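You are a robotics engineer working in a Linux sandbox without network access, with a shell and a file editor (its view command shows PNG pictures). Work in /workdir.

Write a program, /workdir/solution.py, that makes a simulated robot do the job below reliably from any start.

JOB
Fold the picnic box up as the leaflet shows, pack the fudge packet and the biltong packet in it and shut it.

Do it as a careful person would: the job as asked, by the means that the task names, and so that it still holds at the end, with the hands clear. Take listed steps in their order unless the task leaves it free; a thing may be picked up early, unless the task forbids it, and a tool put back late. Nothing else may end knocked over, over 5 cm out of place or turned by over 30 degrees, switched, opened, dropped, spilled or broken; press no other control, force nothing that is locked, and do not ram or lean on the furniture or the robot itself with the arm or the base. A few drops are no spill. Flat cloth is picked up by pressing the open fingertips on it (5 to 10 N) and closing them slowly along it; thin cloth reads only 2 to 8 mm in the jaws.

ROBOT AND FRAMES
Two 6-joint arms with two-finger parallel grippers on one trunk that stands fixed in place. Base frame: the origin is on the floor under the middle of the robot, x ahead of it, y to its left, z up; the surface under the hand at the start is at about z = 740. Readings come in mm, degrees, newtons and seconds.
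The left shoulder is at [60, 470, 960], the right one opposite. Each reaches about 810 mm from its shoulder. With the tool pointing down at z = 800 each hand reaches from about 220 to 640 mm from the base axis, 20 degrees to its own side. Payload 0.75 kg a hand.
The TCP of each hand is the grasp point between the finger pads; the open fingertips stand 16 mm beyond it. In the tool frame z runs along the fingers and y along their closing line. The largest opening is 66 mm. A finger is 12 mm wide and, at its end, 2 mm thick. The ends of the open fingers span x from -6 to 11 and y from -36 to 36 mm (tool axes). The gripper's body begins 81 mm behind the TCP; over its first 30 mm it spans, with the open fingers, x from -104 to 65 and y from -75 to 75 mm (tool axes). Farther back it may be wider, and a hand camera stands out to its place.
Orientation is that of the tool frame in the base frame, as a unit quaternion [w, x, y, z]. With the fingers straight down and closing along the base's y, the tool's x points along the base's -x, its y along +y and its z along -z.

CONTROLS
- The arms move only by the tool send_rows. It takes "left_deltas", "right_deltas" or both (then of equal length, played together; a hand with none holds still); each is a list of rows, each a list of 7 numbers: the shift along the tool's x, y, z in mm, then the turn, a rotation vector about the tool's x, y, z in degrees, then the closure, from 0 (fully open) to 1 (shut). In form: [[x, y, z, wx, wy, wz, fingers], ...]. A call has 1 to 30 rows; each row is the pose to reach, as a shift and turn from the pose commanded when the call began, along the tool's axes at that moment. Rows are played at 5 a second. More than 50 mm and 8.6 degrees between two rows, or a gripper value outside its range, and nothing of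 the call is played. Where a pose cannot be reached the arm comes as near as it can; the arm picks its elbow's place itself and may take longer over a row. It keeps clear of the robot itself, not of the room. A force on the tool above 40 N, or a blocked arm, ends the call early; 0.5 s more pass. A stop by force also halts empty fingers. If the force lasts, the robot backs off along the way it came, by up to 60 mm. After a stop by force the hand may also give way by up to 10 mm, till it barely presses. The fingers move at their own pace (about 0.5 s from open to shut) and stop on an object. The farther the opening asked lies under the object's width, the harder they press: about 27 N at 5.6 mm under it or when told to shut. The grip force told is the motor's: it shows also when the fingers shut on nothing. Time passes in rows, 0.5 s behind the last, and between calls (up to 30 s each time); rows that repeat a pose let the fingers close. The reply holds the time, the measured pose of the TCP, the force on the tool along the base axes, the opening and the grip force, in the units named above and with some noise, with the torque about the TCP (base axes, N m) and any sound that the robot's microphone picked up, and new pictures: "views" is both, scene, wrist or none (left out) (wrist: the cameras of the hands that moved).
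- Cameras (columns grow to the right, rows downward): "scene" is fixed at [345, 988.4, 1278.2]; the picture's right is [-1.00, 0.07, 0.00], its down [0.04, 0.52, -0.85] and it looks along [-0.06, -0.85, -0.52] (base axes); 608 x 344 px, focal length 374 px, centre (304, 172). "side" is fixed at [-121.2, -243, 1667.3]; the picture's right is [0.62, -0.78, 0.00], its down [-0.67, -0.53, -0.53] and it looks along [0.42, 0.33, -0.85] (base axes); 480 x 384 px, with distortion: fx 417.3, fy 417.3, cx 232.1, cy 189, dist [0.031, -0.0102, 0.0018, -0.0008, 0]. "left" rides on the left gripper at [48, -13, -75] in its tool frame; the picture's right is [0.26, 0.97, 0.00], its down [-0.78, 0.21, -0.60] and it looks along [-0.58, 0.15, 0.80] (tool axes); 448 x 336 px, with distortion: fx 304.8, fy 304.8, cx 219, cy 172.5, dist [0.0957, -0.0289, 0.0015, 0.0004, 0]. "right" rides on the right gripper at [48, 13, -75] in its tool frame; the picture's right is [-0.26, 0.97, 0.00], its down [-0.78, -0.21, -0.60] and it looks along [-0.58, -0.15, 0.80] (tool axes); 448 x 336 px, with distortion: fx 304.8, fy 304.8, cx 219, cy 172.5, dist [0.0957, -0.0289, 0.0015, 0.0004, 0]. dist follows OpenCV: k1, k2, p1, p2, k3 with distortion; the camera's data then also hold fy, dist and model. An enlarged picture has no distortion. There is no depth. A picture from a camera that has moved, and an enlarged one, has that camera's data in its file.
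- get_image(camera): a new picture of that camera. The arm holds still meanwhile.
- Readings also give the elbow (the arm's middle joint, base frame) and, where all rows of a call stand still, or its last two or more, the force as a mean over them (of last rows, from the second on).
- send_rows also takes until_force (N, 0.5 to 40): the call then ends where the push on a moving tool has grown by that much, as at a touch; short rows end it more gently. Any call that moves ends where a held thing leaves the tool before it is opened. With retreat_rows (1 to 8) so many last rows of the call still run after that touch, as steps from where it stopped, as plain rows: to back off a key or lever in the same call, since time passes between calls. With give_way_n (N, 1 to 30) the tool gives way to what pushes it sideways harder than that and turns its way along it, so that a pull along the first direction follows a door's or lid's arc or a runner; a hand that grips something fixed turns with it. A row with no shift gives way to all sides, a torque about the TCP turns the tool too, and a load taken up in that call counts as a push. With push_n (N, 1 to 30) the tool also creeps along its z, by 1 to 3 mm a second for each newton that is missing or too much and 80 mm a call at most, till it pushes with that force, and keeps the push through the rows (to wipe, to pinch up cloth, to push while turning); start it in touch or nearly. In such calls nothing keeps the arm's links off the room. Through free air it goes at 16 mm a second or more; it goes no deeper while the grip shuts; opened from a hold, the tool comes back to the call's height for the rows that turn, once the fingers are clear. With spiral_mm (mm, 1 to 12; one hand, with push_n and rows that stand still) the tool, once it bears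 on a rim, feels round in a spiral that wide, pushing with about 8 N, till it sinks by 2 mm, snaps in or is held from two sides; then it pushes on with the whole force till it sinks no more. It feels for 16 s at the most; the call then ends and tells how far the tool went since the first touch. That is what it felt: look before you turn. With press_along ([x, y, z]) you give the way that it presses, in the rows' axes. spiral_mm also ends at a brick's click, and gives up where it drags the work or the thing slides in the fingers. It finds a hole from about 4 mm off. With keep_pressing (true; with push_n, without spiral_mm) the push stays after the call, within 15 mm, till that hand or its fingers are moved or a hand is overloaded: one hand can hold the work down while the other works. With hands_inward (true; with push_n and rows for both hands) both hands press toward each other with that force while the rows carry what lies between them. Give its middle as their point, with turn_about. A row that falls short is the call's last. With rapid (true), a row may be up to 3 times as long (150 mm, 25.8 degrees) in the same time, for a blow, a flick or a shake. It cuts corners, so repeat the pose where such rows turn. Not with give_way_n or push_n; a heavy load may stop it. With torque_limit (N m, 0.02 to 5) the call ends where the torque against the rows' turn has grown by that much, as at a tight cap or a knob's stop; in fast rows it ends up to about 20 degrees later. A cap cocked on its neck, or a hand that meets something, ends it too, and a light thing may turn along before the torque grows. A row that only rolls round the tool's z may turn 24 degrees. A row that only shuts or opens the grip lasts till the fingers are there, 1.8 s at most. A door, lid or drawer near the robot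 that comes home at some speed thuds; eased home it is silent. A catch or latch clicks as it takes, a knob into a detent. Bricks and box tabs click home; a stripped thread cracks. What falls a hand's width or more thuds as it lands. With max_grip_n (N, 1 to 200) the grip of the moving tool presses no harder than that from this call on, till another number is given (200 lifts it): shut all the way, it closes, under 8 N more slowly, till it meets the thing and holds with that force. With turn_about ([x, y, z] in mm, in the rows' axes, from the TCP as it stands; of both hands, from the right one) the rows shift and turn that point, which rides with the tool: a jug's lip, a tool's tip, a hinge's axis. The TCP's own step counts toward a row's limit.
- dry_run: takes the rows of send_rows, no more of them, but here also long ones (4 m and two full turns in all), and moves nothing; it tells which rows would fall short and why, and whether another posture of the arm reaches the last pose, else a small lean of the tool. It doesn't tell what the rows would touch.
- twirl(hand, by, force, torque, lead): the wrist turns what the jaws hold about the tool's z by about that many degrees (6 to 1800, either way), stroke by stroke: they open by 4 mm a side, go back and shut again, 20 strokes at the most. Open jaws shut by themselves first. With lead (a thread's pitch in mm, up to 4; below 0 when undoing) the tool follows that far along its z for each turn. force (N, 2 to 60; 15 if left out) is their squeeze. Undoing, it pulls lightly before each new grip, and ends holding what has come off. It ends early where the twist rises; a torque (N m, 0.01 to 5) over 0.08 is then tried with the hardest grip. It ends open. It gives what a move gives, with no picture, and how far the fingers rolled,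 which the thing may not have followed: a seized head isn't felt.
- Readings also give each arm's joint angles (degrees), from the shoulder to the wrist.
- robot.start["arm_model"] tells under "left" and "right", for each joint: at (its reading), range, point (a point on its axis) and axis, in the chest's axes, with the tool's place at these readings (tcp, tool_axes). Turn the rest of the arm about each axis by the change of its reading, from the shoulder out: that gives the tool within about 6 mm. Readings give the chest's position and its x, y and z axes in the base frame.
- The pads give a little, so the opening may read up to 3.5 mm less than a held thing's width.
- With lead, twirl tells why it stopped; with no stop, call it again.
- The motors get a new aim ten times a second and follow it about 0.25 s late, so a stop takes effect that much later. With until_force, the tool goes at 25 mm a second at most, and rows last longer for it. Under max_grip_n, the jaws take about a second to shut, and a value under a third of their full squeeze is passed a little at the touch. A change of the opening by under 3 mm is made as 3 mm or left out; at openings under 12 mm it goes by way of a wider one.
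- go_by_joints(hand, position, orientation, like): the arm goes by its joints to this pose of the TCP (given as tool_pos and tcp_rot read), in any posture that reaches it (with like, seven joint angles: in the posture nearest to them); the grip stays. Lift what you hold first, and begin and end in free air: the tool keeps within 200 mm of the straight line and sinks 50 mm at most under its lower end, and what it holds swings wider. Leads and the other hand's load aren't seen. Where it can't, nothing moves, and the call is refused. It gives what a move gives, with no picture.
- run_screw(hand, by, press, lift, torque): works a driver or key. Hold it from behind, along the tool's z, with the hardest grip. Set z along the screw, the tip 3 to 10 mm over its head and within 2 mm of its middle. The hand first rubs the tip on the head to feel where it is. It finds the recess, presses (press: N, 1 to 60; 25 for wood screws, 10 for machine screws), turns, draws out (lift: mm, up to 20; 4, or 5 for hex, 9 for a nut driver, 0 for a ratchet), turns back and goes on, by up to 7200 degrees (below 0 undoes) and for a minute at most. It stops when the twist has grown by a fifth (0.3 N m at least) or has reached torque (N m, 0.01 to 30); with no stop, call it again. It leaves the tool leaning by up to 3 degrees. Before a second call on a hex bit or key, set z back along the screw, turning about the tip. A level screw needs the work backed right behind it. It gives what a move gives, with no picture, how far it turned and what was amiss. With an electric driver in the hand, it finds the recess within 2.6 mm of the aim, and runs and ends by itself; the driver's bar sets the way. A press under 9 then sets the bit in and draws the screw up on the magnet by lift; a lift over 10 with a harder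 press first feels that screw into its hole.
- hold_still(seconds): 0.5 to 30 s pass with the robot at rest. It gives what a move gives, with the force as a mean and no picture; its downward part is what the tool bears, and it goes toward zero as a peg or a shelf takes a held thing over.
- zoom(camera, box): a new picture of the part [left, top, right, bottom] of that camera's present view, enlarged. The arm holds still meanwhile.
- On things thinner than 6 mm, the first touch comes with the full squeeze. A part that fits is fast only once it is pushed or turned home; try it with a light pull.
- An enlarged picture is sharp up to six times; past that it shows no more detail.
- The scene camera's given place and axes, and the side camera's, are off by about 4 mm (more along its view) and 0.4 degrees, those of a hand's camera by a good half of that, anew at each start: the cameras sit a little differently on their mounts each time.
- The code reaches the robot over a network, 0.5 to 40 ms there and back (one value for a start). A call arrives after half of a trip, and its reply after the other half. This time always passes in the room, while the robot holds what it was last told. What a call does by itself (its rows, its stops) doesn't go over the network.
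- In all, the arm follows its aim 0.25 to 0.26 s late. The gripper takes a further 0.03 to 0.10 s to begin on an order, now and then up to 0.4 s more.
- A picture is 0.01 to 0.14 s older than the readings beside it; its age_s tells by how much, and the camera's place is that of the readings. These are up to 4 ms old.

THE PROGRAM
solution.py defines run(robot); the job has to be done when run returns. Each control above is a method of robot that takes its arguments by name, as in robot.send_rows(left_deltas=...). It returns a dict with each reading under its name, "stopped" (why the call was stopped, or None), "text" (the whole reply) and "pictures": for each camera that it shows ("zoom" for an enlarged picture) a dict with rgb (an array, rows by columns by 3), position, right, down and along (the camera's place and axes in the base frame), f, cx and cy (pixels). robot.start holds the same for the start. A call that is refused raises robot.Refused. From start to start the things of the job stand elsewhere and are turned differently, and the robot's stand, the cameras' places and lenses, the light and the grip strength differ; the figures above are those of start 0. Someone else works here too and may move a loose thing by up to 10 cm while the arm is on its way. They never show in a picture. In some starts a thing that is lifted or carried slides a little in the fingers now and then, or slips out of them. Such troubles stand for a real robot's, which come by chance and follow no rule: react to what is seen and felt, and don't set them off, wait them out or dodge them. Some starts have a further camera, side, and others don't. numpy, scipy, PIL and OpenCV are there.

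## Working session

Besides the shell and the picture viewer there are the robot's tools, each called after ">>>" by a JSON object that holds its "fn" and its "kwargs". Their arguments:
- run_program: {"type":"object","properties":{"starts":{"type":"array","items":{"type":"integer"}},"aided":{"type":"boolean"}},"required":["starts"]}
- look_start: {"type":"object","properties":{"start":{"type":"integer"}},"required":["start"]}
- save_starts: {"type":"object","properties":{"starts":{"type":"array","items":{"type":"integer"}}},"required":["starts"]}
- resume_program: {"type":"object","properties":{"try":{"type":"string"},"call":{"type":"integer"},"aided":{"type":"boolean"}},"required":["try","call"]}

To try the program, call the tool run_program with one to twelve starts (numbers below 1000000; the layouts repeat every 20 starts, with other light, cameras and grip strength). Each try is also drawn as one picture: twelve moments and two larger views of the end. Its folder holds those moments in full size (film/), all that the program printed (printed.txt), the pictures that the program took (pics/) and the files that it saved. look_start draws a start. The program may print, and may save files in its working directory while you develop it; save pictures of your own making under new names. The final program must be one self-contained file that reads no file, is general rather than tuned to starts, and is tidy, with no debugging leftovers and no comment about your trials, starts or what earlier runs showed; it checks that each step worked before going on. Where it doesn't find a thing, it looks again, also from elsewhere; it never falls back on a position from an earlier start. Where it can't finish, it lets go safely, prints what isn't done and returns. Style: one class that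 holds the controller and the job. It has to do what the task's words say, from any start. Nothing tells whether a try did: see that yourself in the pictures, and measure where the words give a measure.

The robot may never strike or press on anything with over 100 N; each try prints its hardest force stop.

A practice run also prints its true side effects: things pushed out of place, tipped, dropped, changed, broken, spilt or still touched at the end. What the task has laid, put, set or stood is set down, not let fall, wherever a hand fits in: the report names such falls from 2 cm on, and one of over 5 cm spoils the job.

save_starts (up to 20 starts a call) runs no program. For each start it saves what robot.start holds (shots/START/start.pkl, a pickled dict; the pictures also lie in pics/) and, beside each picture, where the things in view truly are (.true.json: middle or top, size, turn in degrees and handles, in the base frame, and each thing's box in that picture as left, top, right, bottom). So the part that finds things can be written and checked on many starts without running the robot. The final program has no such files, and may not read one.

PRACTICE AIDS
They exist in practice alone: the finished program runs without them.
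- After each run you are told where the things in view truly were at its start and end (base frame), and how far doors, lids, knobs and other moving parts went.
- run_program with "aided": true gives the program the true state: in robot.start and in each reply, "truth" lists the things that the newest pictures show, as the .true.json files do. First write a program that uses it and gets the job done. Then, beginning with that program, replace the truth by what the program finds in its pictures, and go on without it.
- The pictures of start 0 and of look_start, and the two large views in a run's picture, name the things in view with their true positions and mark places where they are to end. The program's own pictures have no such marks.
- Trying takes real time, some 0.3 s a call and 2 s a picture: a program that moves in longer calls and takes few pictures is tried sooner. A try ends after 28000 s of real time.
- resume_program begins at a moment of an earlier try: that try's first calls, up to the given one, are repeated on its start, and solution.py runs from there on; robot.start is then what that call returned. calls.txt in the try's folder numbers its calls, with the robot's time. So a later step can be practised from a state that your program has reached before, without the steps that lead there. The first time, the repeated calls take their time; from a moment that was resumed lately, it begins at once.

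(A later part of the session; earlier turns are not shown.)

>>> {"fn": "run_program", "kwargs": {"starts": [1,18,3,8,14,19,2,5,7,12,13,15], "aided": true}}

```text
start 1: the program ran to its end; ended at 1062 s after 586 calls; force stops 0; side effects: none; picture: runs/057_start1/film.png
truly, at the start (base frame, mm): picnic box middle [281.0, 186.0, 741.0], turned 19.0 degrees; fudge packet middle [292.0, -224.0, 751.0], turned 102.0 degrees; picnic box inside top [281.0, 187.0, 743.0], turned 19.0 degrees; biltong packet middle [397.0, -139.0, 751.0], turned -61.0 degrees; picnic box front wall middle [319.0, 74.0, 741.0], turned to -0.0 degrees (shut 90.0, open 0.0); picnic box wall top middle [328.0, 45.0, 741.0], turned to -0.0 degrees (shut 90.0, open 0.0); picnic box right front ear middle [426.0, 110.0, 741.0], turned to -0.0 degrees (shut 90.0, open 0.0); picnic box right side middle [388.0, 222.0, 741.0], turned to -0.0 degrees (shut 90.0, open 0.0); picnic box inner wall middle [338.0, 17.0, 741.0], turned to -0.0 degrees (shut 90.0, open 0.0); soap mould leaflet middle [576.0, -126.0, 873.0], turned 90.0 degrees; picnic box left front ear middle [211.0, 38.0, 741.0], turned to -0.0 degrees (shut 90.0, open 0.0); picnic box left side middle [174.0, 150.0, 741.0], turned to 0.0 degrees (shut 90.0, open 0.0); picnic box back wall middle [244.0, 298.0, 741.0], turned to -0.0 degrees (shut 90.0, open 0.0); picnic box right back ear middle [351.0, 333.0, 741.0], turned to 0.0 degrees (shut 90.0, open 0.0); picnic box leaflet middle [574.0, 311.0, 873.0], turned -90.0 degrees; picnic box left back ear middle [137.0, 261.0, 741.0], turned to 0.0 degrees (shut 90.0, open 0.0)
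truly, at the end (base frame, mm): picnic box middle [357.0, -49.0, 741.0], turned 0.0 degrees; fudge packet middle [322.0, -47.0, 754.0], turned 90.0 degrees; picnic box inside top [357.0, -47.0, 743.0], turned 0.0 degrees; biltong packet middle [389.0, -47.0, 754.0], turned 90.0 degrees; picnic box wall top middle [357.0, -137.0, 795.0], turned to 81.8 degrees (shut 90.0, open 0.0); picnic box lid flap middle [357.0, -129.0, 779.0], turned to 89.2 degrees (shut 90.0, open 0.0); picnic box back wall middle [357.0, 44.0, 768.0], turned to 87.6 degrees (shut 90.0, open 0.0); picnic box lid middle [357.0, -42.0, 798.0], turned to 90.1 degrees (shut 90.0, open 0.0); picnic box front wall middle [357.0, -141.0, 768.0], turned to 89.5 degrees (shut 90.0, open 0.0); picnic box inner wall middle [357.0, -134.0, 769.0], turned to 97.3 degrees (shut 90.0, open 0.0); picnic box right back ear middle [414.0, 39.0, 767.0], turned to 91.6 degrees (shut 90.0, open 0.0); picnic box left front ear middle [300.0, -137.0, 768.0], turned to 89.6 degrees (shut 90.0, open 0.0); picnic box left lid wing middle [277.0, -46.0, 777.0], turned to 94.9 degrees (shut 90.0, open 0.0); picnic box right lid wing middle [437.0, -46.0, 778.0], turned to 97.0 degrees (shut 90.0, open 0.0); picnic box left side middle [271.0, -49.0, 768.0], turned to 90.1 degrees (shut 90.0, open 0.0); picnic box right side middle [443.0, -49.0, 768.0], turned to 91.4 degrees (shut 90.0, open 0.0)
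truly, parts that move: picnic box front wall turns from 90 (shut) to 0 (open) degrees: -0 at the start, -0 to 90.8 on the way, 89.5 at the end; picnic box wall top turns from 90 (shut) to 0 (open) degrees: -0 at the start, -1.1 to 98.2 on the way, 81.8 at the end; picnic box right front ear turns from 90 (shut) to 0 (open) degrees: -0 at the start, -78.9 to 172 on the way, 89.6 at the end; picnic box right side turns from 90 (shut) to 0 (open) degrees: -0 at the start, -0 to 161.2 on the way, 91.4 at the end; picnic box inner wall turns from 90 (shut) to 0 (open) degrees: -0 at the start, -1.2 to 109.9 on the way, 97.3 at the end; picnic box left front ear turns from 90 (shut) to 0 (open) degrees: -0 at the start, -78.4 to 172 on the way, 89.6 at the end; picnic box left side turns from 90 (shut) to 0 (open) degrees: 0 at the start, 0 to 161 on the way, 90.1 at the end; picnic box back wall turns from 90 (shut) to 0 (open) degrees: -0 at the start, -0.1 to 90.5 on the way, 87.6 at the end
The box is folded, packed and shut.

start 18: the program ran to its end; ended at 1039 s after 583 calls; force stops 0; side effects: none; picture: runs/057_start18/film.png
truly, at the start (base frame, mm): picnic box middle [363.0, 75.0, 741.0], turned 3.0 degrees; fudge packet middle [327.0, -161.0, 751.0], turned 175.0 degrees; picnic box inside top [363.0, 77.0, 743.0], turned 3.0 degrees; biltong packet middle [460.0, -203.0, 751.0], turned 93.0 degrees; picnic box inner wall middle [373.0, -102.0, 741.0], turned to -0.0 degrees (shut 90.0, open 0.0); picnic box back wall middle [356.0, 193.0, 741.0], turned to -0.0 degrees (shut 90.0, open 0.0); picnic box left side middle [250.0, 68.0, 741.0], turned to 0.0 degrees (shut 90.0, open 0.0); picnic box wall top middle [372.0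, -73.0, 741.0], turned to -0.0 degrees (shut 90.0, open 0.0); picnic box left back ear middle [243.0, 186.0, 741.0], turned to 0.0 degrees (shut 90.0, open 0.0); picnic box right side middle [476.0, 82.0, 741.0], turned to 0.0 degrees (shut 90.0, open 0.0); picnic box front wall middle [370.0, -43.0, 741.0], turned to -0.0 degrees (shut 90.0, open 0.0); picnic box right back ear middle [469.0, 199.0, 741.0], turned to 0.0 degrees (shut 90.0, open 0.0); picnic box left front ear middle [257.0, -49.0, 741.0], turned to -0.0 degrees (shut 90.0, open 0.0); soap mould leaflet middle [626.0, -126.0, 873.0], turned 90.0 degrees; picnic box right front ear middle [483.0, -36.0, 741.0], turned to -0.0 degrees (shut 90.0, open 0.0); picnic box lid middle [349.0, 306.0, 741.0], turned to 0.0 degrees (shut 90.0, open 0.0)
truly, at the end (base frame, mm): picnic box middle [378.0, -52.0, 741.0], turned 0.0 degrees; fudge packet middle [344.0, -52.0, 754.0], turned -89.0 degrees; picnic box inside top [378.0, -51.0, 743.0], turned 0.0 degrees; biltong packet middle [410.0, -48.0, 754.0], turned 90.0 degrees; picnic box wall top middle [378.0, -141.0, 795.0], turned to 81.3 degrees (shut 90.0, open 0.0); picnic box back wall middle [378.0, 40.0, 768.0], turned to 88.4 degrees (shut 90.0, open 0.0); picnic box lid middle [378.0, -46.0, 794.0], turned to 92.2 degrees (shut 90.0, open 0.0); picnic box left back ear middle [322.0, 34.0, 767.0], turned to 93.7 degrees (shut 90.0, open 0.0); picnic box front wall middle [378.0, -144.0, 768.0], turned to 89.5 degrees (shut 90.0, open 0.0); picnic box right back ear middle [435.0, 32.0, 767.0], turned to 98.0 degrees (shut 90.0, open 0.0); picnic box inner wall middle [378.0, -137.0, 769.0], turned to 97.9 degrees (shut 90.0, open 0.0); picnic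 box lid flap middle [378.0, -133.0, 771.0], turned to 87.7 degrees (shut 90.0, open 0.0); picnic box right front ear middle [435.0, -141.0, 767.0], turned to 89.6 degrees (shut 90.0, open 0.0); picnic box left front ear middle [322.0, -141.0, 767.0], turned to 89.6 degrees (shut 90.0, open 0.0); picnic box left lid wing middle [298.0, -49.0, 773.0], turned to 94.6 degrees (shut 90.0, open 0.0); picnic box right lid wing middle [458.0, -49.0, 773.0], turned to 96.0 degrees (shut 90.0, open 0.0)
truly, parts that move: picnic box inner wall turns from 90 (shut) to 0 (open) degrees: -0 at the start, -0 to 109.9 on the way, 97.9 at the end; picnic box back wall turns from 90 (shut) to 0 (open) degrees: -0 at the start, -0.1 to 90.6 on the way, 88.4 at the end; picnic box left side turns from 90 (shut) to 0 (open) degrees: 0 at the start, 0 to 161.5 on the way, 91.3 at the end; picnic box wall top turns from 90 (shut) to 0 (open) degrees: -0 at the start, -0.1 to 98.3 on the way, 81.3 at the end; picnic box left back ear turns from 90 (shut) to 0 (open) degrees: 0 at the start, -78.9 to 172 on the way, 93.7 at the end; picnic box right side turns from 90 (shut) to 0 (open) degrees: 0 at the start, 0 to 161.4 on the way, 91.4 at the end; picnic box front wall turns from 90 (shut) to 0 (open) degrees: -0 at the start, -0 to 90.8 on the way, 89.5 at the end; picnic box right back ear turns from 90 (shut) to 0 (open) degrees: 0 at the start, -78.9 to 172 on the way, 98 at the end
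The box is folded, packed and shut.

start 3: the program ran to its end; ended at 987 s after 548 calls; force stops 0; side effects: none; picture: runs/057_start3/film.png
truly, at the start (base frame, mm): picnic box middle [364.0, 154.0, 741.0], turned 9.0 degrees; fudge packet middle [314.0, -134.0, 751.0], turned -92.0 degrees; picnic box inside top [364.0, 156.0, 743.0], turned 9.0 degrees; biltong packet middle [428.0, -137.0, 751.0], turned -129.0 degrees; picnic box right back ear middle [458.0, 288.0, 741.0], turned to 0.0 degrees (shut 90.0, open 0.0); picnic box back wall middle [346.0, 271.0, 741.0], turned to -0.0 degrees (shut 90.0, open 0.0); picnic box leaflet middle [624.0, 361.0, 873.0], turned -90.0 degrees; picnic box right lid wing middle [430.0, 402.0, 741.0], turned to 0.0 degrees (shut 90.0, open 0.0); picnic box right side middle [476.0, 172.0, 741.0], turned to 0.0 degrees (shut 90.0, open 0.0); picnic box lid middle [329.0, 383.0, 741.0], turned to 0.0 degrees (shut 90.0, open 0.0); picnic box inner wall middle [391.0, -21.0, 741.0], turned to -0.0 degrees (shut 90.0, open 0.0); picnic box wall top middle [387.0, 8.0, 741.0], turned to -0.0 degrees (shut 90.0, open 0.0); picnic box left front ear middle [270.0, 21.0, 741.0], turned to -0.0 degrees (shut 90.0, open 0.0); picnic box front wall middle [382.0, 37.0, 741.0], turned to -0.0 degrees (shut 90.0, open 0.0); picnic box left back ear middle [234.0, 253.0, 741.0], turned to 0.0 degrees (shut 90.0, open 0.0); picnic box left lid wing middle [227.0, 371.0, 741.0], turned to 0.0 degrees (shut 90.0, open 0.0)
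truly, at the end (base frame, mm): picnic box middle [371.0, -51.0, 741.0], turned -1.0 degrees; fudge packet middle [336.0, -48.0, 754.0], turned -91.0 degrees; picnic box inside top [371.0, -49.0, 743.0], turned -1.0 degrees; biltong packet middle [403.0, -51.0, 754.0], turned -91.0 degrees; picnic box wall top middle [370.0, -140.0, 795.0], turned to 81.0 degrees (shut 90.0, open 0.0); picnic box back wall middle [372.0, 42.0, 768.0], turned to 87.7 degrees (shut 90.0, open 0.0); picnic box lid flap middle [370.0, -131.0, 775.0], turned to 88.2 degrees (shut 90.0, open 0.0); picnic box lid middle [371.0, -44.0, 796.0], turned to 91.5 degrees (shut 90.0, open 0.0); picnic box front wall middle [370.0, -143.0, 768.0], turned to 89.5 degrees (shut 90.0, open 0.0); picnic box left back ear middle [314.0, 37.0, 768.0], turned to 91.3 degrees (shut 90.0, open 0.0); picnic box inner wall middle [370.0, -136.0, 769.0], turned to 98.1 degrees (shut 90.0, open 0.0); picnic box right back ear middle [428.0, 35.0, 767.0], turned to 92.1 degrees (shut 90.0, open 0.0); picnic box left front ear middle [313.0, -139.0, 768.0], turned to 89.6 degrees (shut 90.0, open 0.0); picnic box right front ear middle [426.0, -140.0, 767.0], turned to 89.6 degrees (shut 90.0, open 0.0); picnic box right lid wing middle [450.0, -49.0, 775.0], turned to 96.8 degrees (shut 90.0, open 0.0); picnic box left lid wing middle [290.0, -47.0, 775.0], turned to 93.8 degrees (shut 90.0, open 0.0)
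truly, parts that move: picnic box right back ear turns from 90 (shut) to 0 (open) degrees: 0 at the start, -78.9 to 172 on the way, 92.1 at the end; picnic box back wall turns from 90 (shut) to 0 (open) degrees: -0 at the start, -0 to 90.5 on the way, 87.7 at the end; picnic box right lid wing turns from 90 (shut) to 0 (open) degrees: 0 at the start, 0 to 167.4 on the way, 96.8 at the end; picnic box right side turns from 90 (shut) to 0 (open) degrees: 0 at the start, 0 to 161.4 on the way, 91.2 at the end; picnic box lid turns from 90 (shut) to 0 (open) degrees: 0 at the start, -0.1 to 91.7 on the way, 91.5 at the end; picnic box inner wall turns from 90 (shut) to 0 (open) degrees: -0 at the start, -1.6 to 109.5 on the way, 98.1 at the end; picnic box wall top turns from 90 (shut) to 0 (open) degrees: -0 at the start, -0 to 98.4 on the way, 81 at the end; picnic box left front ear turns from 90 (shut) to 0 (open) degrees: -0 at the start, -78.9 to 172 on the way, 89.6 at the end
The box is folded, packed and shut.

start 8: the program ran to its end; ended at 969 s after 550 calls; force stops 0; side effects: none; picture: runs/057_start8/film.png
truly, at the start (base frame, mm): picnic box middle [259.0, 76.0, 741.0], turned 12.0 degrees; fudge packet middle [234.0, -258.0, 751.0], turned -68.0 degrees; picnic box inside top [259.0, 78.0, 743.0], turned 12.0 degrees; biltong packet middle [379.0, -287.0, 751.0], turned -66.0 degrees; picnic box right side middle [370.0, 100.0, 741.0], turned to -0.0 degrees (shut 90.0, open 0.0); picnic box right front ear middle [395.0, -14.0, 741.0], turned to -0.0 degrees (shut 90.0, open 0.0); picnic box right back ear middle [344.0, 215.0, 741.0], turned to 0.0 degrees (shut 90.0, open 0.0); picnic box front wall middle [285.0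, -39.0, 741.0], turned to -0.0 degrees (shut 90.0, open 0.0); picnic box back wall middle [234.0, 192.0, 741.0], turned to -0.0 degrees (shut 90.0, open 0.0); picnic box wall top middle [291.0, -68.0, 741.0], turned to -0.0 degrees (shut 90.0, open 0.0); picnic box inner wall middle [297.0, -97.0, 741.0], turned to -0.0 degrees (shut 90.0, open 0.0); picnic box left side middle [149.0, 52.0, 741.0], turned to 0.0 degrees (shut 90.0, open 0.0); picnic box left front ear middle [174.0, -63.0, 741.0], turned to -0.0 degrees (shut 90.0, open 0.0); picnic box leaflet middle [574.0, 261.0, 873.0], turned -90.0 degrees; picnic box left back ear middle [124.0, 167.0, 741.0], turned to 0.0 degrees (shut 90.0, open 0.0); picnic box right lid wing middle [309.0, 328.0, 741.0], turned to 0.0 degrees (shut 90.0, open 0.0)
truly, at the end (base frame, mm): picnic box middle [361.0, -52.0, 741.0], turned -1.0 degrees; fudge packet middle [328.0, -52.0, 754.0], turned -92.0 degrees; picnic box inside top [361.0, -50.0, 743.0], turned -1.0 degrees; biltong packet middle [392.0, -52.0, 754.0], turned -91.0 degrees; picnic box wall top middle [360.0, -140.0, 795.0], turned to 81.6 degrees (shut 90.0, open 0.0); picnic box back wall middle [362.0, 40.0, 768.0], turned to 88.7 degrees (shut 90.0, open 0.0); picnic box lid middle [361.0, -46.0, 795.0], turned to 91.2 degrees (shut 90.0, open 0.0); picnic box lid flap middle [361.0, -133.0, 773.0], turned to 88.7 degrees (shut 90.0, open 0.0); picnic box front wall middle [360.0, -144.0, 768.0], turned to 89.5 degrees (shut 90.0, open 0.0); picnic box right back ear middle [419.0, 30.0, 767.0], turned to 100.9 degrees (shut 90.0, open 0.0); picnic box inner wall middle [361.0, -137.0, 769.0], turned to 97.5 degrees (shut 90.0, open 0.0); picnic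 box left front ear middle [303.0, -140.0, 768.0], turned to 89.6 degrees (shut 90.0, open 0.0); picnic box right front ear middle [417.0, -141.0, 767.0], turned to 89.6 degrees (shut 90.0, open 0.0); picnic box right lid wing middle [442.0, -50.0, 774.0], turned to 94.0 degrees (shut 90.0, open 0.0); picnic box left lid wing middle [282.0, -48.0, 774.0], turned to 96.1 degrees (shut 90.0, open 0.0); picnic box right side middle [447.0, -53.0, 768.0], turned to 91.4 degrees (shut 90.0, open 0.0)
truly, parts that move: picnic box right side turns from 90 (shut) to 0 (open) degrees: -0 at the start, -0 to 161.6 on the way, 91.4 at the end; picnic box right front ear turns from 90 (shut) to 0 (open) degrees: -0 at the start, -78.9 to 172 on the way, 89.6 at the end; picnic box right back ear turns from 90 (shut) to 0 (open) degrees: 0 at the start, -78.9 to 172 on the way, 100.9 at the end; picnic box front wall turns from 90 (shut) to 0 (open) degrees: -0 at the start, -0 to 90.7 on the way, 89.5 at the end; picnic box back wall turns from 90 (shut) to 0 (open) degrees: -0 at the start, -0 to 90.8 on the way, 88.7 at the end; picnic box wall top turns from 90 (shut) to 0 (open) degrees: -0 at the start, -0 to 97.6 on the way, 81.6 at the end; picnic box inner wall turns from 90 (shut) to 0 (open) degrees: -0 at the start, -1.2 to 110.9 on the way, 97.5 at the end; picnic box left side turns from 90 (shut) to 0 (open) degrees: 0 at the start, 0 to 161.8 on the way, 89.9 at the end
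The box is folded, packed and shut.

start 14: the program ran to its end; ended at 917 s after 497 calls; force stops 0; side effects: none; picture: runs/057_start14/film.png
truly, at the start (base frame, mm): picnic box middle [333.0, 95.0, 741.0], turned 23.0 degrees; fudge packet middle [293.0, -279.0, 751.0], turned -90.0 degrees; picnic box inside top [333.0, 97.0, 743.0], turned 23.0 degrees; biltong packet middle [406.0, -270.0, 751.0], turned 81.0 degrees; picnic box back wall middle [287.0, 204.0, 741.0], turned to -0.0 degrees (shut 90.0, open 0.0); picnic box right side middle [437.0, 140.0, 741.0], turned to -0.0 degrees (shut 90.0, open 0.0); picnic box left side middle [229.0, 51.0, 741.0], turned to 0.0 degrees (shut 90.0, open 0.0); picnic box front wall middle [380.0, -14.0, 741.0], turned to -0.0 degrees (shut 90.0, open 0.0); picnic box wall top middle [391.0, -41.0, 741.0], turned to -0.0 degrees (shut 90.0, open 0.0); picnic box right back ear middle [391.0, 248.0, 741.0], turned to 0.0 degrees (shut 90.0, open 0.0); picnic box left back ear middle [183.0, 159.0, 741.0], turned to 0.0 degrees (shut 90.0, open 0.0); picnic box right front ear middle [483.0, 31.0, 741.0], turned to -0.0 degrees (shut 90.0, open 0.0); picnic box left front ear middle [275.0, -57.0, 741.0], turned to -0.0 degrees (shut 90.0, open 0.0); picnic box inner wall middle [403.0, -68.0, 741.0], turned to -0.0 degrees (shut 90.0, open 0.0); soap mould leaflet middle [626.0, -226.0, 873.0], turned 90.0 degrees; picnic box lid middle [243.0, 308.0, 741.0], turned to 0.0 degrees (shut 90.0, open 0.0)
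truly, at the end (base frame, mm): picnic box middle [365.0, -45.0, 741.0], turned 1.0 degrees; fudge packet middle [330.0, -43.0, 754.0], turned -90.0 degrees; picnic box inside top [365.0, -43.0, 743.0], turned 1.0 degrees; biltong packet middle [398.0, -42.0, 754.0], turned 91.0 degrees; picnic box wall top middle [366.0, -133.0, 795.0], turned to 81.5 degrees (shut 90.0, open 0.0); picnic box back wall middle [364.0, 47.0, 768.0], turned to 88.3 degrees (shut 90.0, open 0.0); picnic box lid flap middle [366.0, -126.0, 777.0], turned to 89.4 degrees (shut 90.0, open 0.0); picnic box lid middle [365.0, -38.0, 797.0], turned to 90.3 degrees (shut 90.0, open 0.0); picnic box front wall middle [366.0, -137.0, 768.0], turned to 89.5 degrees (shut 90.0, open 0.0); picnic box inner wall middle [366.0, -130.0, 769.0], turned to 97.6 degrees (shut 90.0, open 0.0); picnic box left back ear middle [307.0, 41.0, 768.0], turned to 94.2 degrees (shut 90.0, open 0.0); picnic box right back ear middle [422.0, 40.0, 768.0], turned to 97.6 degrees (shut 90.0, open 0.0); picnic box right front ear middle [423.0, -133.0, 768.0], turned to 89.6 degrees (shut 90.0, open 0.0); picnic box left front ear middle [309.0, -134.0, 768.0], turned to 89.6 degrees (shut 90.0, open 0.0); picnic box right lid wing middle [445.0, -42.0, 776.0], turned to 96.8 degrees (shut 90.0, open 0.0); picnic box left lid wing middle [285.0, -43.0, 776.0], turned to 94.7 degrees (shut 90.0, open 0.0)
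truly, parts that move: picnic box back wall turns from 90 (shut) to 0 (open) degrees: -0 at the start, -0 to 90.6 on the way, 88.3 at the end; picnic box right side turns from 90 (shut) to 0 (open) degrees: -0 at the start, -0 to 161.4 on the way, 90.9 at the end; picnic box left side turns from 90 (shut) to 0 (open) degrees: 0 at the start, 0 to 161 on the way, 89.7 at the end; picnic box front wall turns from 90 (shut) to 0 (open) degrees: -0 at the start, -0 to 90.8 on the way, 89.5 at the end; picnic box wall top turns from 90 (shut) to 0 (open) degrees: -0 at the start, -1.7 to 97.5 on the way, 81.5 at the end; picnic box right back ear turns from 90 (shut) to 0 (open) degrees: 0 at the start, -78.9 to 172 on the way, 97.6 at the end; picnic box left back ear turns from 90 (shut) to 0 (open) degrees: 0 at the start, -78.5 to 172 on the way, 94.2 at the end; picnic box right front ear turns from 90 (shut) to 0 (open) degrees: -0 at the start, -78.9 to 172 on the way, 89.6 at the end
The box is folded, packed and shut.

start 19: the program ran to its end; ended at 964 s after 532 calls; force stops 0; side effects: none; picture: runs/057_start19/film.png
truly, at the start (base frame, mm): picnic box middle [365.0, 109.0, 741.0], turned 34.0 degrees; fudge packet middle [371.0, -221.0, 751.0], turned 112.0 degrees; picnic box inside top [364.0, 111.0, 743.0], turned 34.0 degrees; biltong packet middle [483.0, -143.0, 751.0], turned -59.0 degrees; picnic box back wall middle [299.0, 208.0, 741.0], turned to -0.0 degrees (shut 90.0, open 0.0); picnic box left side middle [271.0, 46.0, 741.0], turned to 0.0 degrees (shut 90.0, open 0.0); picnic box left back ear middle [206.0, 144.0, 741.0], turned to 0.0 degrees (shut 90.0, open 0.0); picnic box right side middle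 [459.0, 172.0, 741.0], turned to -0.0 degrees (shut 90.0, open 0.0); picnic box right back ear middle [393.0, 270.0, 741.0], turned to 0.0 degrees (shut 90.0, open 0.0); picnic box lid middle [236.0, 302.0, 741.0], turned to -0.0 degrees (shut 90.0, open 0.0); picnic box front wall middle [431.0, 11.0, 741.0], turned to -0.0 degrees (shut 90.0, open 0.0); picnic box left lid wing middle [149.0, 247.0, 741.0], turned to 0.0 degrees (shut 90.0, open 0.0); picnic box left front ear middle [336.0, -51.0, 741.0], turned to -0.0 degrees (shut 90.0, open 0.0); picnic box wall top middle [447.0, -14.0, 741.0], turned to -0.0 degrees (shut 90.0, open 0.0); picnic box right lid wing middle [320.0, 362.0, 741.0], turned to 0.0 degrees (shut 90.0, open 0.0); picnic box right front ear middle [524.0, 75.0, 741.0], turned to -0.0 degrees (shut 90.0, open 0.0)
truly, at the end (base frame, mm): picnic box middle [364.0, -52.0, 741.0], turned 0.0 degrees; fudge packet middle [330.0, -49.0, 754.0], turned -90.0 degrees; picnic box inside top [364.0, -51.0, 743.0], turned 0.0 degrees; biltong packet middle [398.0, -53.0, 754.0], turned 90.0 degrees; picnic box wall top middle [364.0, -141.0, 795.0], turned to 80.9 degrees (shut 90.0, open 0.0); picnic box back wall middle [364.0, 40.0, 768.0], turned to 88.2 degrees (shut 90.0, open 0.0); picnic box lid flap middle [364.0, -133.0, 778.0], turned to 89.7 degrees (shut 90.0, open 0.0); picnic box lid middle [364.0, -46.0, 797.0], turned to 89.9 degrees (shut 90.0, open 0.0); picnic box front wall middle [364.0, -144.0, 768.0], turned to 89.5 degrees (shut 90.0, open 0.0); picnic box right back ear middle [421.0, 32.0, 768.0], turned to 97.6 degrees (shut 90.0, open 0.0); picnic box left back ear middle [307.0, 32.0, 767.0], turned to 98.3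 degrees (shut 90.0, open 0.0); picnic box inner wall middle [364.0, -137.0, 769.0], turned to 98.2 degrees (shut 90.0, open 0.0); picnic box right front ear middle [421.0, -141.0, 768.0], turned to 89.6 degrees (shut 90.0, open 0.0); picnic box left front ear middle [308.0, -141.0, 767.0], turned to 89.6 degrees (shut 90.0, open 0.0); picnic box right lid wing middle [444.0, -50.0, 777.0], turned to 96.4 degrees (shut 90.0, open 0.0); picnic box left lid wing middle [283.0, -50.0, 777.0], turned to 93.7 degrees (shut 90.0, open 0.0)
truly, parts that move: picnic box back wall turns from 90 (shut) to 0 (open) degrees: -0 at the start, -0 to 90.8 on the way, 88.2 at the end; picnic box left side turns from 90 (shut) to 0 (open) degrees: 0 at the start, 0 to 161.1 on the way, 91.4 at the end; picnic box left back ear turns from 90 (shut) to 0 (open) degrees: 0 at the start, -78.7 to 172 on the way, 98.3 at the end; picnic box right side turns from 90 (shut) to 0 (open) degrees: -0 at the start, -0 to 161.4 on the way, 90.9 at the end; picnic box right back ear turns from 90 (shut) to 0 (open) degrees: 0 at the start, -78.9 to 172 on the way, 97.6 at the end; picnic box lid turns from 90 (shut) to 0 (open) degrees: -0 at the start, -0 to 90.3 on the way, 89.9 at the end; picnic box front wall turns from 90 (shut) to 0 (open) degrees: -0 at the start, -0 to 90.8 on the way, 89.5 at the end; picnic box left lid wing turns from 90 (shut) to 0 (open) degrees: 0 at the start, 0 to 162.3 on the way, 93.7 at the end
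The box is folded, packed and shut.

start 2: the program ran to its end; ended at 1092 s after 637 calls; force stops 0; side effects: none; picture: runs/057_start2/film.png
truly, at the start (base frame, mm): picnic box middle [382.0, 243.0, 741.0], turned 18.0 degrees; fudge packet middle [344.0, -33.0, 751.0], turned -106.0 degrees; picnic box inside top [382.0, 245.0, 743.0], turned 18.0 degrees; biltong packet middle [508.0, -43.0, 751.0], turned -108.0 degrees; picnic box left front ear middle [310.0, 97.0, 741.0], turned to -0.0 degrees (shut 90.0, open 0.0); picnic box inner wall middle [436.0, 74.0, 741.0], turned to -0.0 degrees (shut 90.0, open 0.0); picnic box wall top middle [427.0, 102.0, 741.0], turned to -0.0 degrees (shut 90.0, open 0.0); picnic box right side middle [490.0, 277.0, 741.0], turned to -0.0 degrees (shut 90.0, open 0.0); picnic box right back ear middle [455.0, 389.0, 741.0], turned to 0.0 degrees (shut 90.0, open 0.0); picnic box front wall middle [418.0, 130.0, 741.0], turned to -0.0 degrees (shut 90.0, open 0.0); picnic box back wall middle [347.0, 356.0, 741.0], turned to -0.0 degrees (shut 90.0, open 0.0); picnic box leaflet middle [672.0, 412.0, 873.0], turned -90.0 degrees; picnic box right front ear middle [526.0, 165.0, 741.0], turned to -0.0 degrees (shut 90.0, open 0.0); picnic box left side middle [275.0, 209.0, 741.0], turned to 0.0 degrees (shut 90.0, open 0.0); picnic box left back ear middle [239.0, 321.0, 741.0], turned to 0.0 degrees (shut 90.0, open 0.0); picnic box right lid wing middle [410.0, 498.0, 741.0], turned to 0.0 degrees (shut 90.0, open 0.0)
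truly, at the end (base frame, mm): picnic box middle [360.0, -88.0, 741.0], turned -6.0 degrees; fudge packet middle [347.0, -221.0, 751.0], turned -180.0 degrees; picnic box inside top [360.0, -86.0, 743.0], turned -6.0 degrees; biltong packet middle [494.0, -226.0, 751.0], turned 180.0 degrees; picnic box wall top middle [350.0, -176.0, 795.0], turned to 81.6 degrees (shut 90.0, open 0.0); picnic box lid flap middle [395.0, 229.0, 806.0], turned to 65.3 degrees (shut 90.0, open 0.0); picnic box inner wall middle [351.0, -172.0, 769.0], turned to 97.5 degrees (shut 90.0, open 0.0); picnic box front wall middle [350.0, -179.0, 768.0], turned to 89.5 degrees (shut 90.0, open 0.0); picnic box left side middle [274.0, -78.0, 768.0], turned to 90.4 degrees (shut 90.0, open 0.0); picnic box right side middle [445.0, -97.0, 768.0], turned to 91.4 degrees (shut 90.0, open 0.0); picnic box left front ear middle [294.0, -169.0, 768.0], turned to 89.6 degrees (shut 90.0, open 0.0); picnic box right front ear middle [407.0, -182.0, 767.0], turned to 89.6 degrees (shut 90.0, open 0.0); picnic box left back ear middle [313.0, 5.0, 768.0], turned to 93.2 degrees (shut 90.0, open 0.0); picnic box right back ear middle [426.0, -8.0, 767.0], turned to 93.0 degrees (shut 90.0, open 0.0); picnic box back wall middle [373.0, 30.0, 745.0], turned to 8.5 degrees (shut 90.0, open 0.0); picnic box lid middle [385.0, 140.0, 767.0], turned to 3.3 degrees (shut 90.0, open 0.0)
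truly, parts that move: picnic box left front ear turns from 90 (shut) to 0 (open) degrees: -0 at the start, -78.9 to 172 on the way, 89.6 at the end; picnic box inner wall turns from 90 (shut) to 0 (open) degrees: -0 at the start, -1.4 to 109.4 on the way, 97.5 at the end; picnic box wall top turns from 90 (shut) to 0 (open) degrees: -0 at the start, -0 to 98.2 on the way, 81.6 at the end; picnic box right side turns from 90 (shut) to 0 (open) degrees: -0 at the start, -0 to 161.2 on the way, 91.4 at the end; picnic box right back ear turns from 90 (shut) to 0 (open) degrees: 0 at the start, -78.9 to 172 on the way, 93 at the end; picnic box front wall turns from 90 (shut) to 0 (open) degrees: -0 at the start, -0 to 90.8 on the way, 89.5 at the end; picnic box back wall turns from 90 (shut) to 0 (open) degrees: -0 at the start, -0.1 to 75 on the way, 8.5 at the end; picnic box right front ear turns from 90 (shut) to 0 (open) degrees: -0 at the start, -78.9 to 172 on the way, 89.6 at the end
Stopped: the near wing slips off the finger. Not done: fold the near wing, lift the lid off the table, pack the biltong packet, pack the fudge packet, shut the lid.

start 5: the program ran to its end; ended at 1132 s after 661 calls; force stops 1, the hardest at 40 N; side effects: none; picture: runs/057_start5/film.png
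truly, at the start (base frame, mm): picnic box middle [385.0, 211.0, 741.0], turned -1.0 degrees; fudge packet middle [255.0, -66.0, 751.0], turned -107.0 degrees; picnic box inside top [385.0, 213.0, 743.0], turned -1.0 degrees; biltong packet middle [418.0, -70.0, 751.0], turned 179.0 degrees; picnic box back wall middle [388.0, 329.0, 741.0], turned to -0.0 degrees (shut 90.0, open 0.0); picnic box lid middle [391.0, 442.0, 741.0], turned to 0.0 degrees (shut 90.0, open 0.0); picnic box inner wall middle [381.0, 34.0, 741.0], turned to -0.0 degrees (shut 90.0, open 0.0); picnic box wall top middle [382.0, 63.0, 741.0], turned to -0.0 degrees (shut 90.0, open 0.0); picnic box left back ear middle [275.0, 331.0, 741.0], turned to 0.0 degrees (shut 90.0, open 0.0); picnic box left lid wing middle [289.0, 448.0, 741.0], turned to 0.0 degrees (shut 90.0, open 0.0); picnic box right back ear middle [501.0, 326.0, 741.0], turned to 0.0 degrees (shut 90.0, open 0.0); picnic box leaflet middle [624.0, 411.0, 873.0], turned -90.0 degrees; picnic box right lid wing middle [494.0, 443.0, 741.0], turned to 0.0 degrees (shut 90.0, open 0.0); picnic box front wall middle [382.0, 93.0, 741.0], turned to -0.0 degrees (shut 90.0, open 0.0); picnic box left front ear middle [269.0, 96.0, 741.0], turned to -0.0 degrees (shut 90.0, open 0.0); picnic box lid flap middle [394.0, 551.0, 741.0], turned to 0.0 degrees (shut 90.0, open 0.0)
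truly, at the end (base frame, mm): picnic box middle [371.0, -47.0, 741.0], turned 1.0 degrees; fudge packet middle [337.0, -48.0, 754.0], turned -89.0 degrees; picnic box inside top [371.0, -45.0, 743.0], turned 1.0 degrees; biltong packet middle [404.0, -44.0, 754.0], turned -89.0 degrees; picnic box wall top middle [372.0, -135.0, 795.0], turned to 81.6 degrees (shut 90.0, open 0.0); picnic box lid flap middle [372.0, -127.0, 773.0], turned to 88.6 degrees (shut 90.0, open 0.0); picnic box back wall middle [370.0, 46.0, 768.0], turned to 88.5 degrees (shut 90.0, open 0.0); picnic box front wall middle [372.0, -138.0, 768.0], turned to 89.5 degrees (shut 90.0, open 0.0); picnic box inner wall middle [372.0, -131.0, 769.0], turned to 97.6 degrees (shut 90.0, open 0.0); picnic box lid middle [371.0, -40.0, 795.0], turned to 91.2 degrees (shut 90.0, open 0.0); picnic box left front ear middle [315.0, -136.0, 768.0], turned to 89.6 degrees (shut 90.0, open 0.0); picnic box right back ear middle [427.0, 40.0, 768.0], turned to 93.2 degrees (shut 90.0, open 0.0); picnic box left back ear middle [313.0, 37.0, 768.0], turned to 97.9 degrees (shut 90.0, open 0.0); picnic box right front ear middle [429.0, -134.0, 768.0], turned to 89.6 degrees (shut 90.0, open 0.0); picnic box right lid wing middle [451.0, -43.0, 774.0], turned to 96.3 degrees (shut 90.0, open 0.0); picnic box left lid wing middle [290.0, -45.0, 774.0], turned to 93.1 degrees (shut 90.0, open 0.0)
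truly, parts that move: picnic box back wall turns from 90 (shut) to 0 (open) degrees: -0 at the start, -0.1 to 90.7 on the way, 88.5 at the end; picnic box lid turns from 90 (shut) to 0 (open) degrees: 0 at the start, -1.3 to 91.5 on the way, 91.2 at the end; picnic box inner wall turns from 90 (shut) to 0 (open) degrees: -0 at the start, -1 to 108.3 on the way, 97.6 at the end; picnic box wall top turns from 90 (shut) to 0 (open) degrees: -0 at the start, -1.2 to 97.9 on the way, 81.6 at the end; picnic box left back ear turns from 90 (shut) to 0 (open) degrees: 0 at the start, -78.9 to 172 on the way, 97.9 at the end; picnic box left lid wing turns from 90 (shut) to 0 (open) degrees: 0 at the start, 0 to 161.2 on the way, 93.1 at the end; picnic box right back ear turns from 90 (shut) to 0 (open) degrees: 0 at the start, -78.9 to 172 on the way, 93.2 at the end; picnic box right lid wing turns from 90 (shut) to 0 (open) degrees: 0 at the start, 0 to 166.8 on the way, 96.3 at the end
The box is folded, packed and shut.

start 7: the program ran to its end; ended at 1092 s after 611 calls; force stops 0; side effects: none; picture: runs/057_start7/film.png
truly, at the start (base frame, mm): picnic box middle [311.0, 183.0, 741.0], turned 21.0 degrees; fudge packet middle [271.0, -107.0, 751.0], turned 130.0 degrees; picnic box inside top [311.0, 185.0, 743.0], turned 21.0 degrees; biltong packet middle [422.0, -116.0, 751.0], turned -23.0 degrees; picnic box leaflet middle [624.0, 361.0, 873.0], turned -90.0 degrees; picnic box right back ear middle [375.0, 333.0, 741.0], turned to 0.0 degrees (shut 90.0, open 0.0); picnic box inner wall middle [374.0, 17.0, 741.0], turned to -0.0 degrees (shut 90.0, open 0.0); picnic box wall top middle [364.0, 44.0, 741.0], turned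 to -0.0 degrees (shut 90.0, open 0.0); picnic box right side middle [417.0, 223.0, 741.0], turned to -0.0 degrees (shut 90.0, open 0.0); picnic box left front ear middle [247.0, 33.0, 741.0], turned to -0.0 degrees (shut 90.0, open 0.0); picnic box front wall middle [353.0, 72.0, 741.0], turned to -0.0 degrees (shut 90.0, open 0.0); picnic box right lid wing middle [324.0, 439.0, 741.0], turned to 0.0 degrees (shut 90.0, open 0.0); picnic box back wall middle [269.0, 294.0, 741.0], turned to -0.0 degrees (shut 90.0, open 0.0); picnic box right front ear middle [459.0, 113.0, 741.0], turned to -0.0 degrees (shut 90.0, open 0.0); soap mould leaflet middle [626.0, -76.0, 873.0], turned 90.0 degrees; picnic box lid middle [230.0, 399.0, 741.0], turned to -0.0 degrees (shut 90.0, open 0.0)
truly, at the end (base frame, mm): picnic box middle [360.0, -54.0, 741.0], turned 0.0 degrees; fudge packet middle [326.0, -52.0, 754.0], turned -90.0 degrees; picnic box inside top [360.0, -52.0, 743.0], turned 0.0 degrees; biltong packet middle [392.0, -53.0, 754.0], turned 90.0 degrees; picnic box wall top middle [361.0, -143.0, 795.0], turned to 81.9 degrees (shut 90.0, open 0.0); picnic box back wall middle [360.0, 38.0, 768.0], turned to 88.5 degrees (shut 90.0, open 0.0); picnic box front wall middle [361.0, -146.0, 768.0], turned to 89.5 degrees (shut 90.0, open 0.0); picnic box lid flap middle [361.0, -135.0, 772.0], turned to 88.2 degrees (shut 90.0, open 0.0); picnic box inner wall middle [361.0, -139.0, 769.0], turned to 97.2 degrees (shut 90.0, open 0.0); picnic box lid middle [360.0, -48.0, 794.0], turned to 91.8 degrees (shut 90.0, open 0.0); picnic box left back ear middle [303.0, 30.0, 768.0], turned to 98.0 degrees (shut 90.0, open 0.0); picnic box left front ear middle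 [304.0, -143.0, 768.0], turned to 89.6 degrees (shut 90.0, open 0.0); picnic box right back ear middle [417.0, 30.0, 767.0], turned to 99.1 degrees (shut 90.0, open 0.0); picnic box right front ear middle [417.0, -142.0, 767.0], turned to 89.6 degrees (shut 90.0, open 0.0); picnic box left lid wing middle [280.0, -51.0, 773.0], turned to 93.6 degrees (shut 90.0, open 0.0); picnic box right lid wing middle [441.0, -51.0, 773.0], turned to 94.9 degrees (shut 90.0, open 0.0)
truly, parts that move: picnic box right back ear turns from 90 (shut) to 0 (open) degrees: 0 at the start, -78.9 to 172 on the way, 99.1 at the end; picnic box inner wall turns from 90 (shut) to 0 (open) degrees: -0 at the start, -0.3 to 105.9 on the way, 97.2 at the end; picnic box wall top turns from 90 (shut) to 0 (open) degrees: -0 at the start, -0 to 97.9 on the way, 81.9 at the end; picnic box right side turns from 90 (shut) to 0 (open) degrees: -0 at the start, -0 to 161.4 on the way, 91.1 at the end; picnic box left front ear turns from 90 (shut) to 0 (open) degrees: -0 at the start, -78.9 to 172 on the way, 89.6 at the end; picnic box front wall turns from 90 (shut) to 0 (open) degrees: -0 at the start, -0 to 90.6 on the way, 89.5 at the end; picnic box right lid wing turns from 90 (shut) to 0 (open) degrees: 0 at the start, 0 to 164.3 on the way, 94.9 at the end; picnic box back wall turns from 90 (shut) to 0 (open) degrees: -0 at the start, -0 to 90.8 on the way, 88.5 at the end
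The box is folded, packed and shut.

start 12: the program ran to its end; ended at 939 s after 511 calls; force stops 0; side effects: none; picture: runs/057_start12/film.png
truly, at the start (base frame, mm): picnic box middle [375.0, 124.0, 741.0], turned 8.0 degrees; fudge packet middle [304.0, -193.0, 751.0], turned -94.0 degrees; picnic box inside top [375.0, 126.0, 743.0], turned 8.0 degrees; biltong packet middle [424.0, -258.0, 751.0], turned 177.0 degrees; picnic box left side middle [263.0, 109.0, 741.0], turned to 0.0 degrees (shut 90.0, open 0.0); picnic box front wall middle [391.0, 7.0, 741.0], turned to -0.0 degrees (shut 90.0, open 0.0); picnic box left front ear middle [279.0, -7.0, 741.0], turned to -0.0 degrees (shut 90.0, open 0.0); picnic box wall top middle [395.0, -22.0, 741.0], turned to -0.0 degrees (shut 90.0, open 0.0); picnic box inner wall middle [399.0, -52.0, 741.0], turned to -0.0 degrees (shut 90.0, open 0.0); picnic box right side middle [487.0, 140.0, 741.0], turned to 0.0 degrees (shut 90.0, open 0.0); picnic box back wall middle [359.0, 242.0, 741.0], turned to -0.0 degrees (shut 90.0, open 0.0); picnic box right front ear middle [503.0, 23.0, 741.0], turned to -0.0 degrees (shut 90.0, open 0.0); picnic box left back ear middle [247.0, 225.0, 741.0], turned to 0.0 degrees (shut 90.0, open 0.0); picnic box right back ear middle [471.0, 256.0, 741.0], turned to 0.0 degrees (shut 90.0, open 0.0); picnic box lid middle [344.0, 354.0, 741.0], turned to 0.0 degrees (shut 90.0, open 0.0); soap mould leaflet middle [676.0, -126.0, 873.0], turned 90.0 degrees
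truly, at the end (base frame, mm): picnic box middle [370.0, -54.0, 741.0], turned 0.0 degrees; fudge packet middle [336.0, -58.0, 754.0], turned -90.0 degrees; picnic box inside top [370.0, -53.0, 743.0], turned 0.0 degrees; biltong packet middle [403.0, -55.0, 754.0], turned -90.0 degrees; picnic box wall top middle [370.0, -143.0, 795.0], turned to 81.4 degrees (shut 90.0, open 0.0); picnic box back wall middle [370.0, 38.0, 768.0], turned to 88.4 degrees (shut 90.0, open 0.0); picnic box lid middle [370.0, -48.0, 797.0], turned to 90.0 degrees (shut 90.0, open 0.0); picnic box left back ear middle [313.0, 30.0, 768.0], turned to 98.2 degrees (shut 90.0, open 0.0); picnic box right back ear middle [427.0, 30.0, 767.0], turned to 97.9 degrees (shut 90.0, open 0.0); picnic box lid flap middle [370.0, -135.0, 777.0], turned to 89.7 degrees (shut 90.0, open 0.0); picnic box front wall middle [370.0, -146.0, 768.0], turned to 89.5 degrees (shut 90.0, open 0.0); picnic box inner wall middle [370.0, -139.0, 769.0], turned to 97.7 degrees (shut 90.0, open 0.0); picnic box left front ear middle [313.0, -143.0, 768.0], turned to 89.6 degrees (shut 90.0, open 0.0); picnic box right front ear middle [427.0, -143.0, 767.0], turned to 89.6 degrees (shut 90.0, open 0.0); picnic box left lid wing middle [291.0, -52.0, 776.0], turned to 97.3 degrees (shut 90.0, open 0.0); picnic box right lid wing middle [450.0, -52.0, 776.0], turned to 96.0 degrees (shut 90.0, open 0.0)
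truly, parts that move: picnic box left side turns from 90 (shut) to 0 (open) degrees: 0 at the start, 0 to 161.2 on the way, 90.3 at the end; picnic box front wall turns from 90 (shut) to 0 (open) degrees: -0 at the start, -0 to 90.7 on the way, 89.5 at the end; picnic box left front ear turns from 90 (shut) to 0 (open) degrees: -0 at the start, -78.9 to 172 on the way, 89.6 at the end; picnic box wall top turns from 90 (shut) to 0 (open) degrees: -0 at the start, -1.5 to 98.1 on the way, 81.4 at the end; picnic box inner wall turns from 90 (shut) to 0 (open) degrees: -0 at the start, -1.4 to 109.8 on the way, 97.7 at the end; picnic box right side turns from 90 (shut) to 0 (open) degrees: 0 at the start, 0 to 161.4 on the way, 91.3 at the end; picnic box back wall turns from 90 (shut) to 0 (open) degrees: -0 at the start, -0.1 to 90.8 on the way, 88.4 at the end; picnic box right front ear turns from 90 (shut) to 0 (open) degrees: -0 at the start, -78.9 to 172 on the way, 89.6 at the end
The box is folded, packed and shut.

start 13: the program ran to its end; ended at 771 s after 431 calls; force stops 0; side effects: none; picture: runs/057_start13/film.png
truly, at the start (base frame, mm): picnic box middle [371.0, 88.0, 741.0], turned -17.0 degrees; fudge packet middle [321.0, -250.0, 751.0], turned -107.0 degrees; picnic box inside top [372.0, 90.0, 743.0], turned -17.0 degrees; biltong packet middle [411.0, -328.0, 751.0], turned 89.0 degrees; picnic box left side middle [263.0, 122.0, 741.0], turned to 0.0 degrees (shut 90.0, open 0.0); picnic box back wall middle [407.0, 201.0, 741.0], turned to -0.0 degrees (shut 90.0, open 0.0); picnic box inner wall middle [318.0, -81.0, 741.0], turned to -0.0 degrees (shut 90.0, open 0.0); picnic box left back ear middle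 [299.0, 234.0, 741.0], turned to 0.0 degrees (shut 90.0, open 0.0); picnic box front wall middle [336.0, -25.0, 741.0], turned to 0.0 degrees (shut 90.0, open 0.0); picnic box wall top middle [327.0, -53.0, 741.0], turned to -0.0 degrees (shut 90.0, open 0.0); picnic box right side middle [479.0, 54.0, 741.0], turned to 0.0 degrees (shut 90.0, open 0.0); picnic box left front ear middle [228.0, 10.0, 741.0], turned to 0.0 degrees (shut 90.0, open 0.0); picnic box right front ear middle [444.0, -58.0, 741.0], turned to 0.0 degrees (shut 90.0, open 0.0); picnic box right back ear middle [514.0, 166.0, 741.0], turned to 0.0 degrees (shut 90.0, open 0.0); picnic box lid middle [440.0, 309.0, 741.0], turned to -0.0 degrees (shut 90.0, open 0.0); picnic box left lid wing middle [343.0, 343.0, 741.0], turned to 0.0 degrees (shut 90.0, open 0.0)
truly, at the end (base frame, mm): picnic box middle [337.0, 25.0, 742.0], turned -2.0 degrees; fudge packet middle [319.0, -261.0, 751.0], turned -91.0 degrees; picnic box inside top [337.0, 27.0, 743.0], turned -2.0 degrees; biltong packet middle [411.0, -328.0, 751.0], turned 89.0 degrees; picnic box wall top middle [333.0, -63.0, 795.0], turned to 80.6 degrees (shut 90.0, open 0.0); picnic box inner wall middle [334.0, -60.0, 769.0], turned to 98.5 degrees (shut 90.0, open 0.0); picnic box front wall middle [333.0, -67.0, 768.0], turned to 89.5 degrees (shut 90.0, open 0.0); picnic box right side middle [423.0, 21.0, 768.0], turned to 90.5 degrees (shut 90.0, open 0.0); picnic box left side middle [251.0, 29.0, 768.0], turned to 90.4 degrees (shut 90.0, open 0.0); picnic box right front ear middle [390.0, -66.0, 768.0], turned to 89.6 degrees (shut 90.0, open 0.0); picnic box left front ear middle [277.0, -61.0, 768.0], turned to 89.6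 degrees (shut 90.0, open 0.0); picnic box right back ear middle [398.0, 109.0, 768.0], turned to 92.6 degrees (shut 90.0, open 0.0); picnic box left back ear middle [284.0, 114.0, 768.0], turned to 93.3 degrees (shut 90.0, open 0.0); picnic box lid flap middle [352.0, 364.0, 742.0], turned to 0.1 degrees (shut 90.0, open 0.0); picnic box back wall middle [342.0, 143.0, 742.0], turned to 0.0 degrees (shut 90.0, open 0.0); picnic box lid middle [347.0, 256.0, 742.0], turned to -0.0 degrees (shut 90.0, open 0.0)
truly, parts that move: picnic box left side turns from 90 (shut) to 0 (open) degrees: 0 at the start, 0 to 161.9 on the way, 90.4 at the end; picnic box back wall turns from 90 (shut) to 0 (open) degrees: -0 at the start, -0.1 to 0.7 on the way, 0 at the end; picnic box inner wall turns from 90 (shut) to 0 (open) degrees: -0 at the start, -0 to 109.2 on the way, 98.5 at the end; picnic box left back ear turns from 90 (shut) to 0 (open) degrees: 0 at the start, -78.9 to 172 on the way, 93.3 at the end; picnic box front wall turns from 90 (shut) to 0 (open) degrees: 0 at the start, 0 to 90.6 on the way, 89.5 at the end; picnic box wall top turns from 90 (shut) to 0 (open) degrees: -0 at the start, -0 to 98.1 on the way, 80.6 at the end; picnic box right side turns from 90 (shut) to 0 (open) degrees: 0 at the start, 0 to 161.3 on the way, 90.5 at the end; picnic box left front ear turns from 90 (shut) to 0 (open) degrees: 0 at the start, -78.9 to 172 on the way, 89.6 at the end
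Stopped: the flap is not between the fingers. Not done: fold the back wall and the flap, clear the working area, fold the far wing, fold the near wing, lift the lid off the table, pack the biltong packet, pack the fudge packet, shut the lid.

start 15: the program ran to its end; ended at 913 s after 503 calls; force stops 0; side effects: none; picture: runs/057_start15/film.png
truly, at the start (base frame, mm): picnic box middle [336.0, 21.0, 741.0], turned 0.0 degrees; fudge packet middle [317.0, -226.0, 751.0], turned -157.0 degrees; picnic box inside top [336.0, 23.0, 743.0], turned 0.0 degrees; biltong packet middle [338.0, -355.0, 751.0], turned -135.0 degrees; picnic box back wall middle [337.0, 139.0, 741.0], turned to -0.0 degrees (shut 90.0, open 0.0); picnic box right side middle [449.0, 20.0, 741.0], turned to 0.0 degrees (shut 90.0, open 0.0); picnic box left side middle [223.0, 22.0, 741.0], turned to 0.0 degrees (shut 90.0, open 0.0); picnic box right back ear middle [450.0, 138.0, 741.0], turned to 0.0 degrees (shut 90.0, open 0.0); picnic box inner wall middle [335.0, -157.0, 741.0], turned to -0.0 degrees (shut 90.0, open 0.0); picnic box front wall middle [335.0, -97.0, 741.0], turned to -0.0 degrees (shut 90.0, open 0.0); picnic box left back ear middle [224.0, 139.0, 741.0], turned to 0.0 degrees (shut 90.0, open 0.0); soap mould leaflet middle [626.0, -226.0, 873.0], turned 90.0 degrees; picnic box wall top middle [335.0, -127.0, 741.0], turned to -0.0 degrees (shut 90.0, open 0.0); picnic box right front ear middle [448.0, -97.0, 741.0], turned to -0.0 degrees (shut 90.0, open 0.0); picnic box left front ear middle [222.0, -96.0, 741.0], turned to -0.0 degrees (shut 90.0, open 0.0); picnic box lid middle [337.0, 252.0, 741.0], turned to 0.0 degrees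 (shut 90.0, open 0.0)
truly, at the end (base frame, mm): picnic box middle [368.0, -56.0, 741.0], turned 0.0 degrees; fudge packet middle [335.0, -57.0, 754.0], turned -90.0 degrees; picnic box inside top [368.0, -54.0, 743.0], turned 0.0 degrees; biltong packet middle [402.0, -53.0, 754.0], turned -90.0 degrees; picnic box wall top middle [368.0, -144.0, 795.0], turned to 81.5 degrees (shut 90.0, open 0.0); picnic box back wall middle [369.0, 37.0, 768.0], turned to 87.9 degrees (shut 90.0, open 0.0); picnic box lid middle [368.0, -49.0, 797.0], turned to 90.5 degrees (shut 90.0, open 0.0); picnic box lid flap middle [368.0, -136.0, 777.0], turned to 89.1 degrees (shut 90.0, open 0.0); picnic box left back ear middle [312.0, 31.0, 767.0], turned to 93.3 degrees (shut 90.0, open 0.0); picnic box right back ear middle [425.0, 30.0, 768.0], turned to 94.0 degrees (shut 90.0, open 0.0); picnic box front wall middle [368.0, -147.0, 768.0], turned to 89.5 degrees (shut 90.0, open 0.0); picnic box inner wall middle [368.0, -140.0, 769.0], turned to 97.6 degrees (shut 90.0, open 0.0); picnic box right front ear middle [425.0, -144.0, 768.0], turned to 89.6 degrees (shut 90.0, open 0.0); picnic box left front ear middle [311.0, -144.0, 767.0], turned to 89.6 degrees (shut 90.0, open 0.0); picnic box right lid wing middle [448.0, -53.0, 776.0], turned to 97.3 degrees (shut 90.0, open 0.0); picnic box left lid wing middle [288.0, -52.0, 776.0], turned to 95.3 degrees (shut 90.0, open 0.0)
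truly, parts that move: picnic box back wall turns from 90 (shut) to 0 (open) degrees: -0 at the start, -0.2 to 90.6 on the way, 87.9 at the end; picnic box right side turns from 90 (shut) to 0 (open) degrees: 0 at the start, 0 to 161.5 on the way, 91 at the end; picnic box left side turns from 90 (shut) to 0 (open) degrees: 0 at the start, 0 to 161.2 on the way, 91.2 at the end; picnic box right back ear turns from 90 (shut) to 0 (open) degrees: 0 at the start, -78.9 to 172 on the way, 94 at the end; picnic box inner wall turns from 90 (shut) to 0 (open) degrees: -0 at the start, -1.2 to 110.7 on the way, 97.6 at the end; picnic box front wall turns from 90 (shut) to 0 (open) degrees: -0 at the start, -0 to 90.9 on the way, 89.5 at the end; picnic box left back ear turns from 90 (shut) to 0 (open) degrees: 0 at the start, -78.9 to 172 on the way, 93.3 at the end; picnic box wall top turns from 90 (shut) to 0 (open) degrees: -0 at the start, -0 to 97.9 on the way, 81.5 at the end
The box is folded, packed and shut.
```

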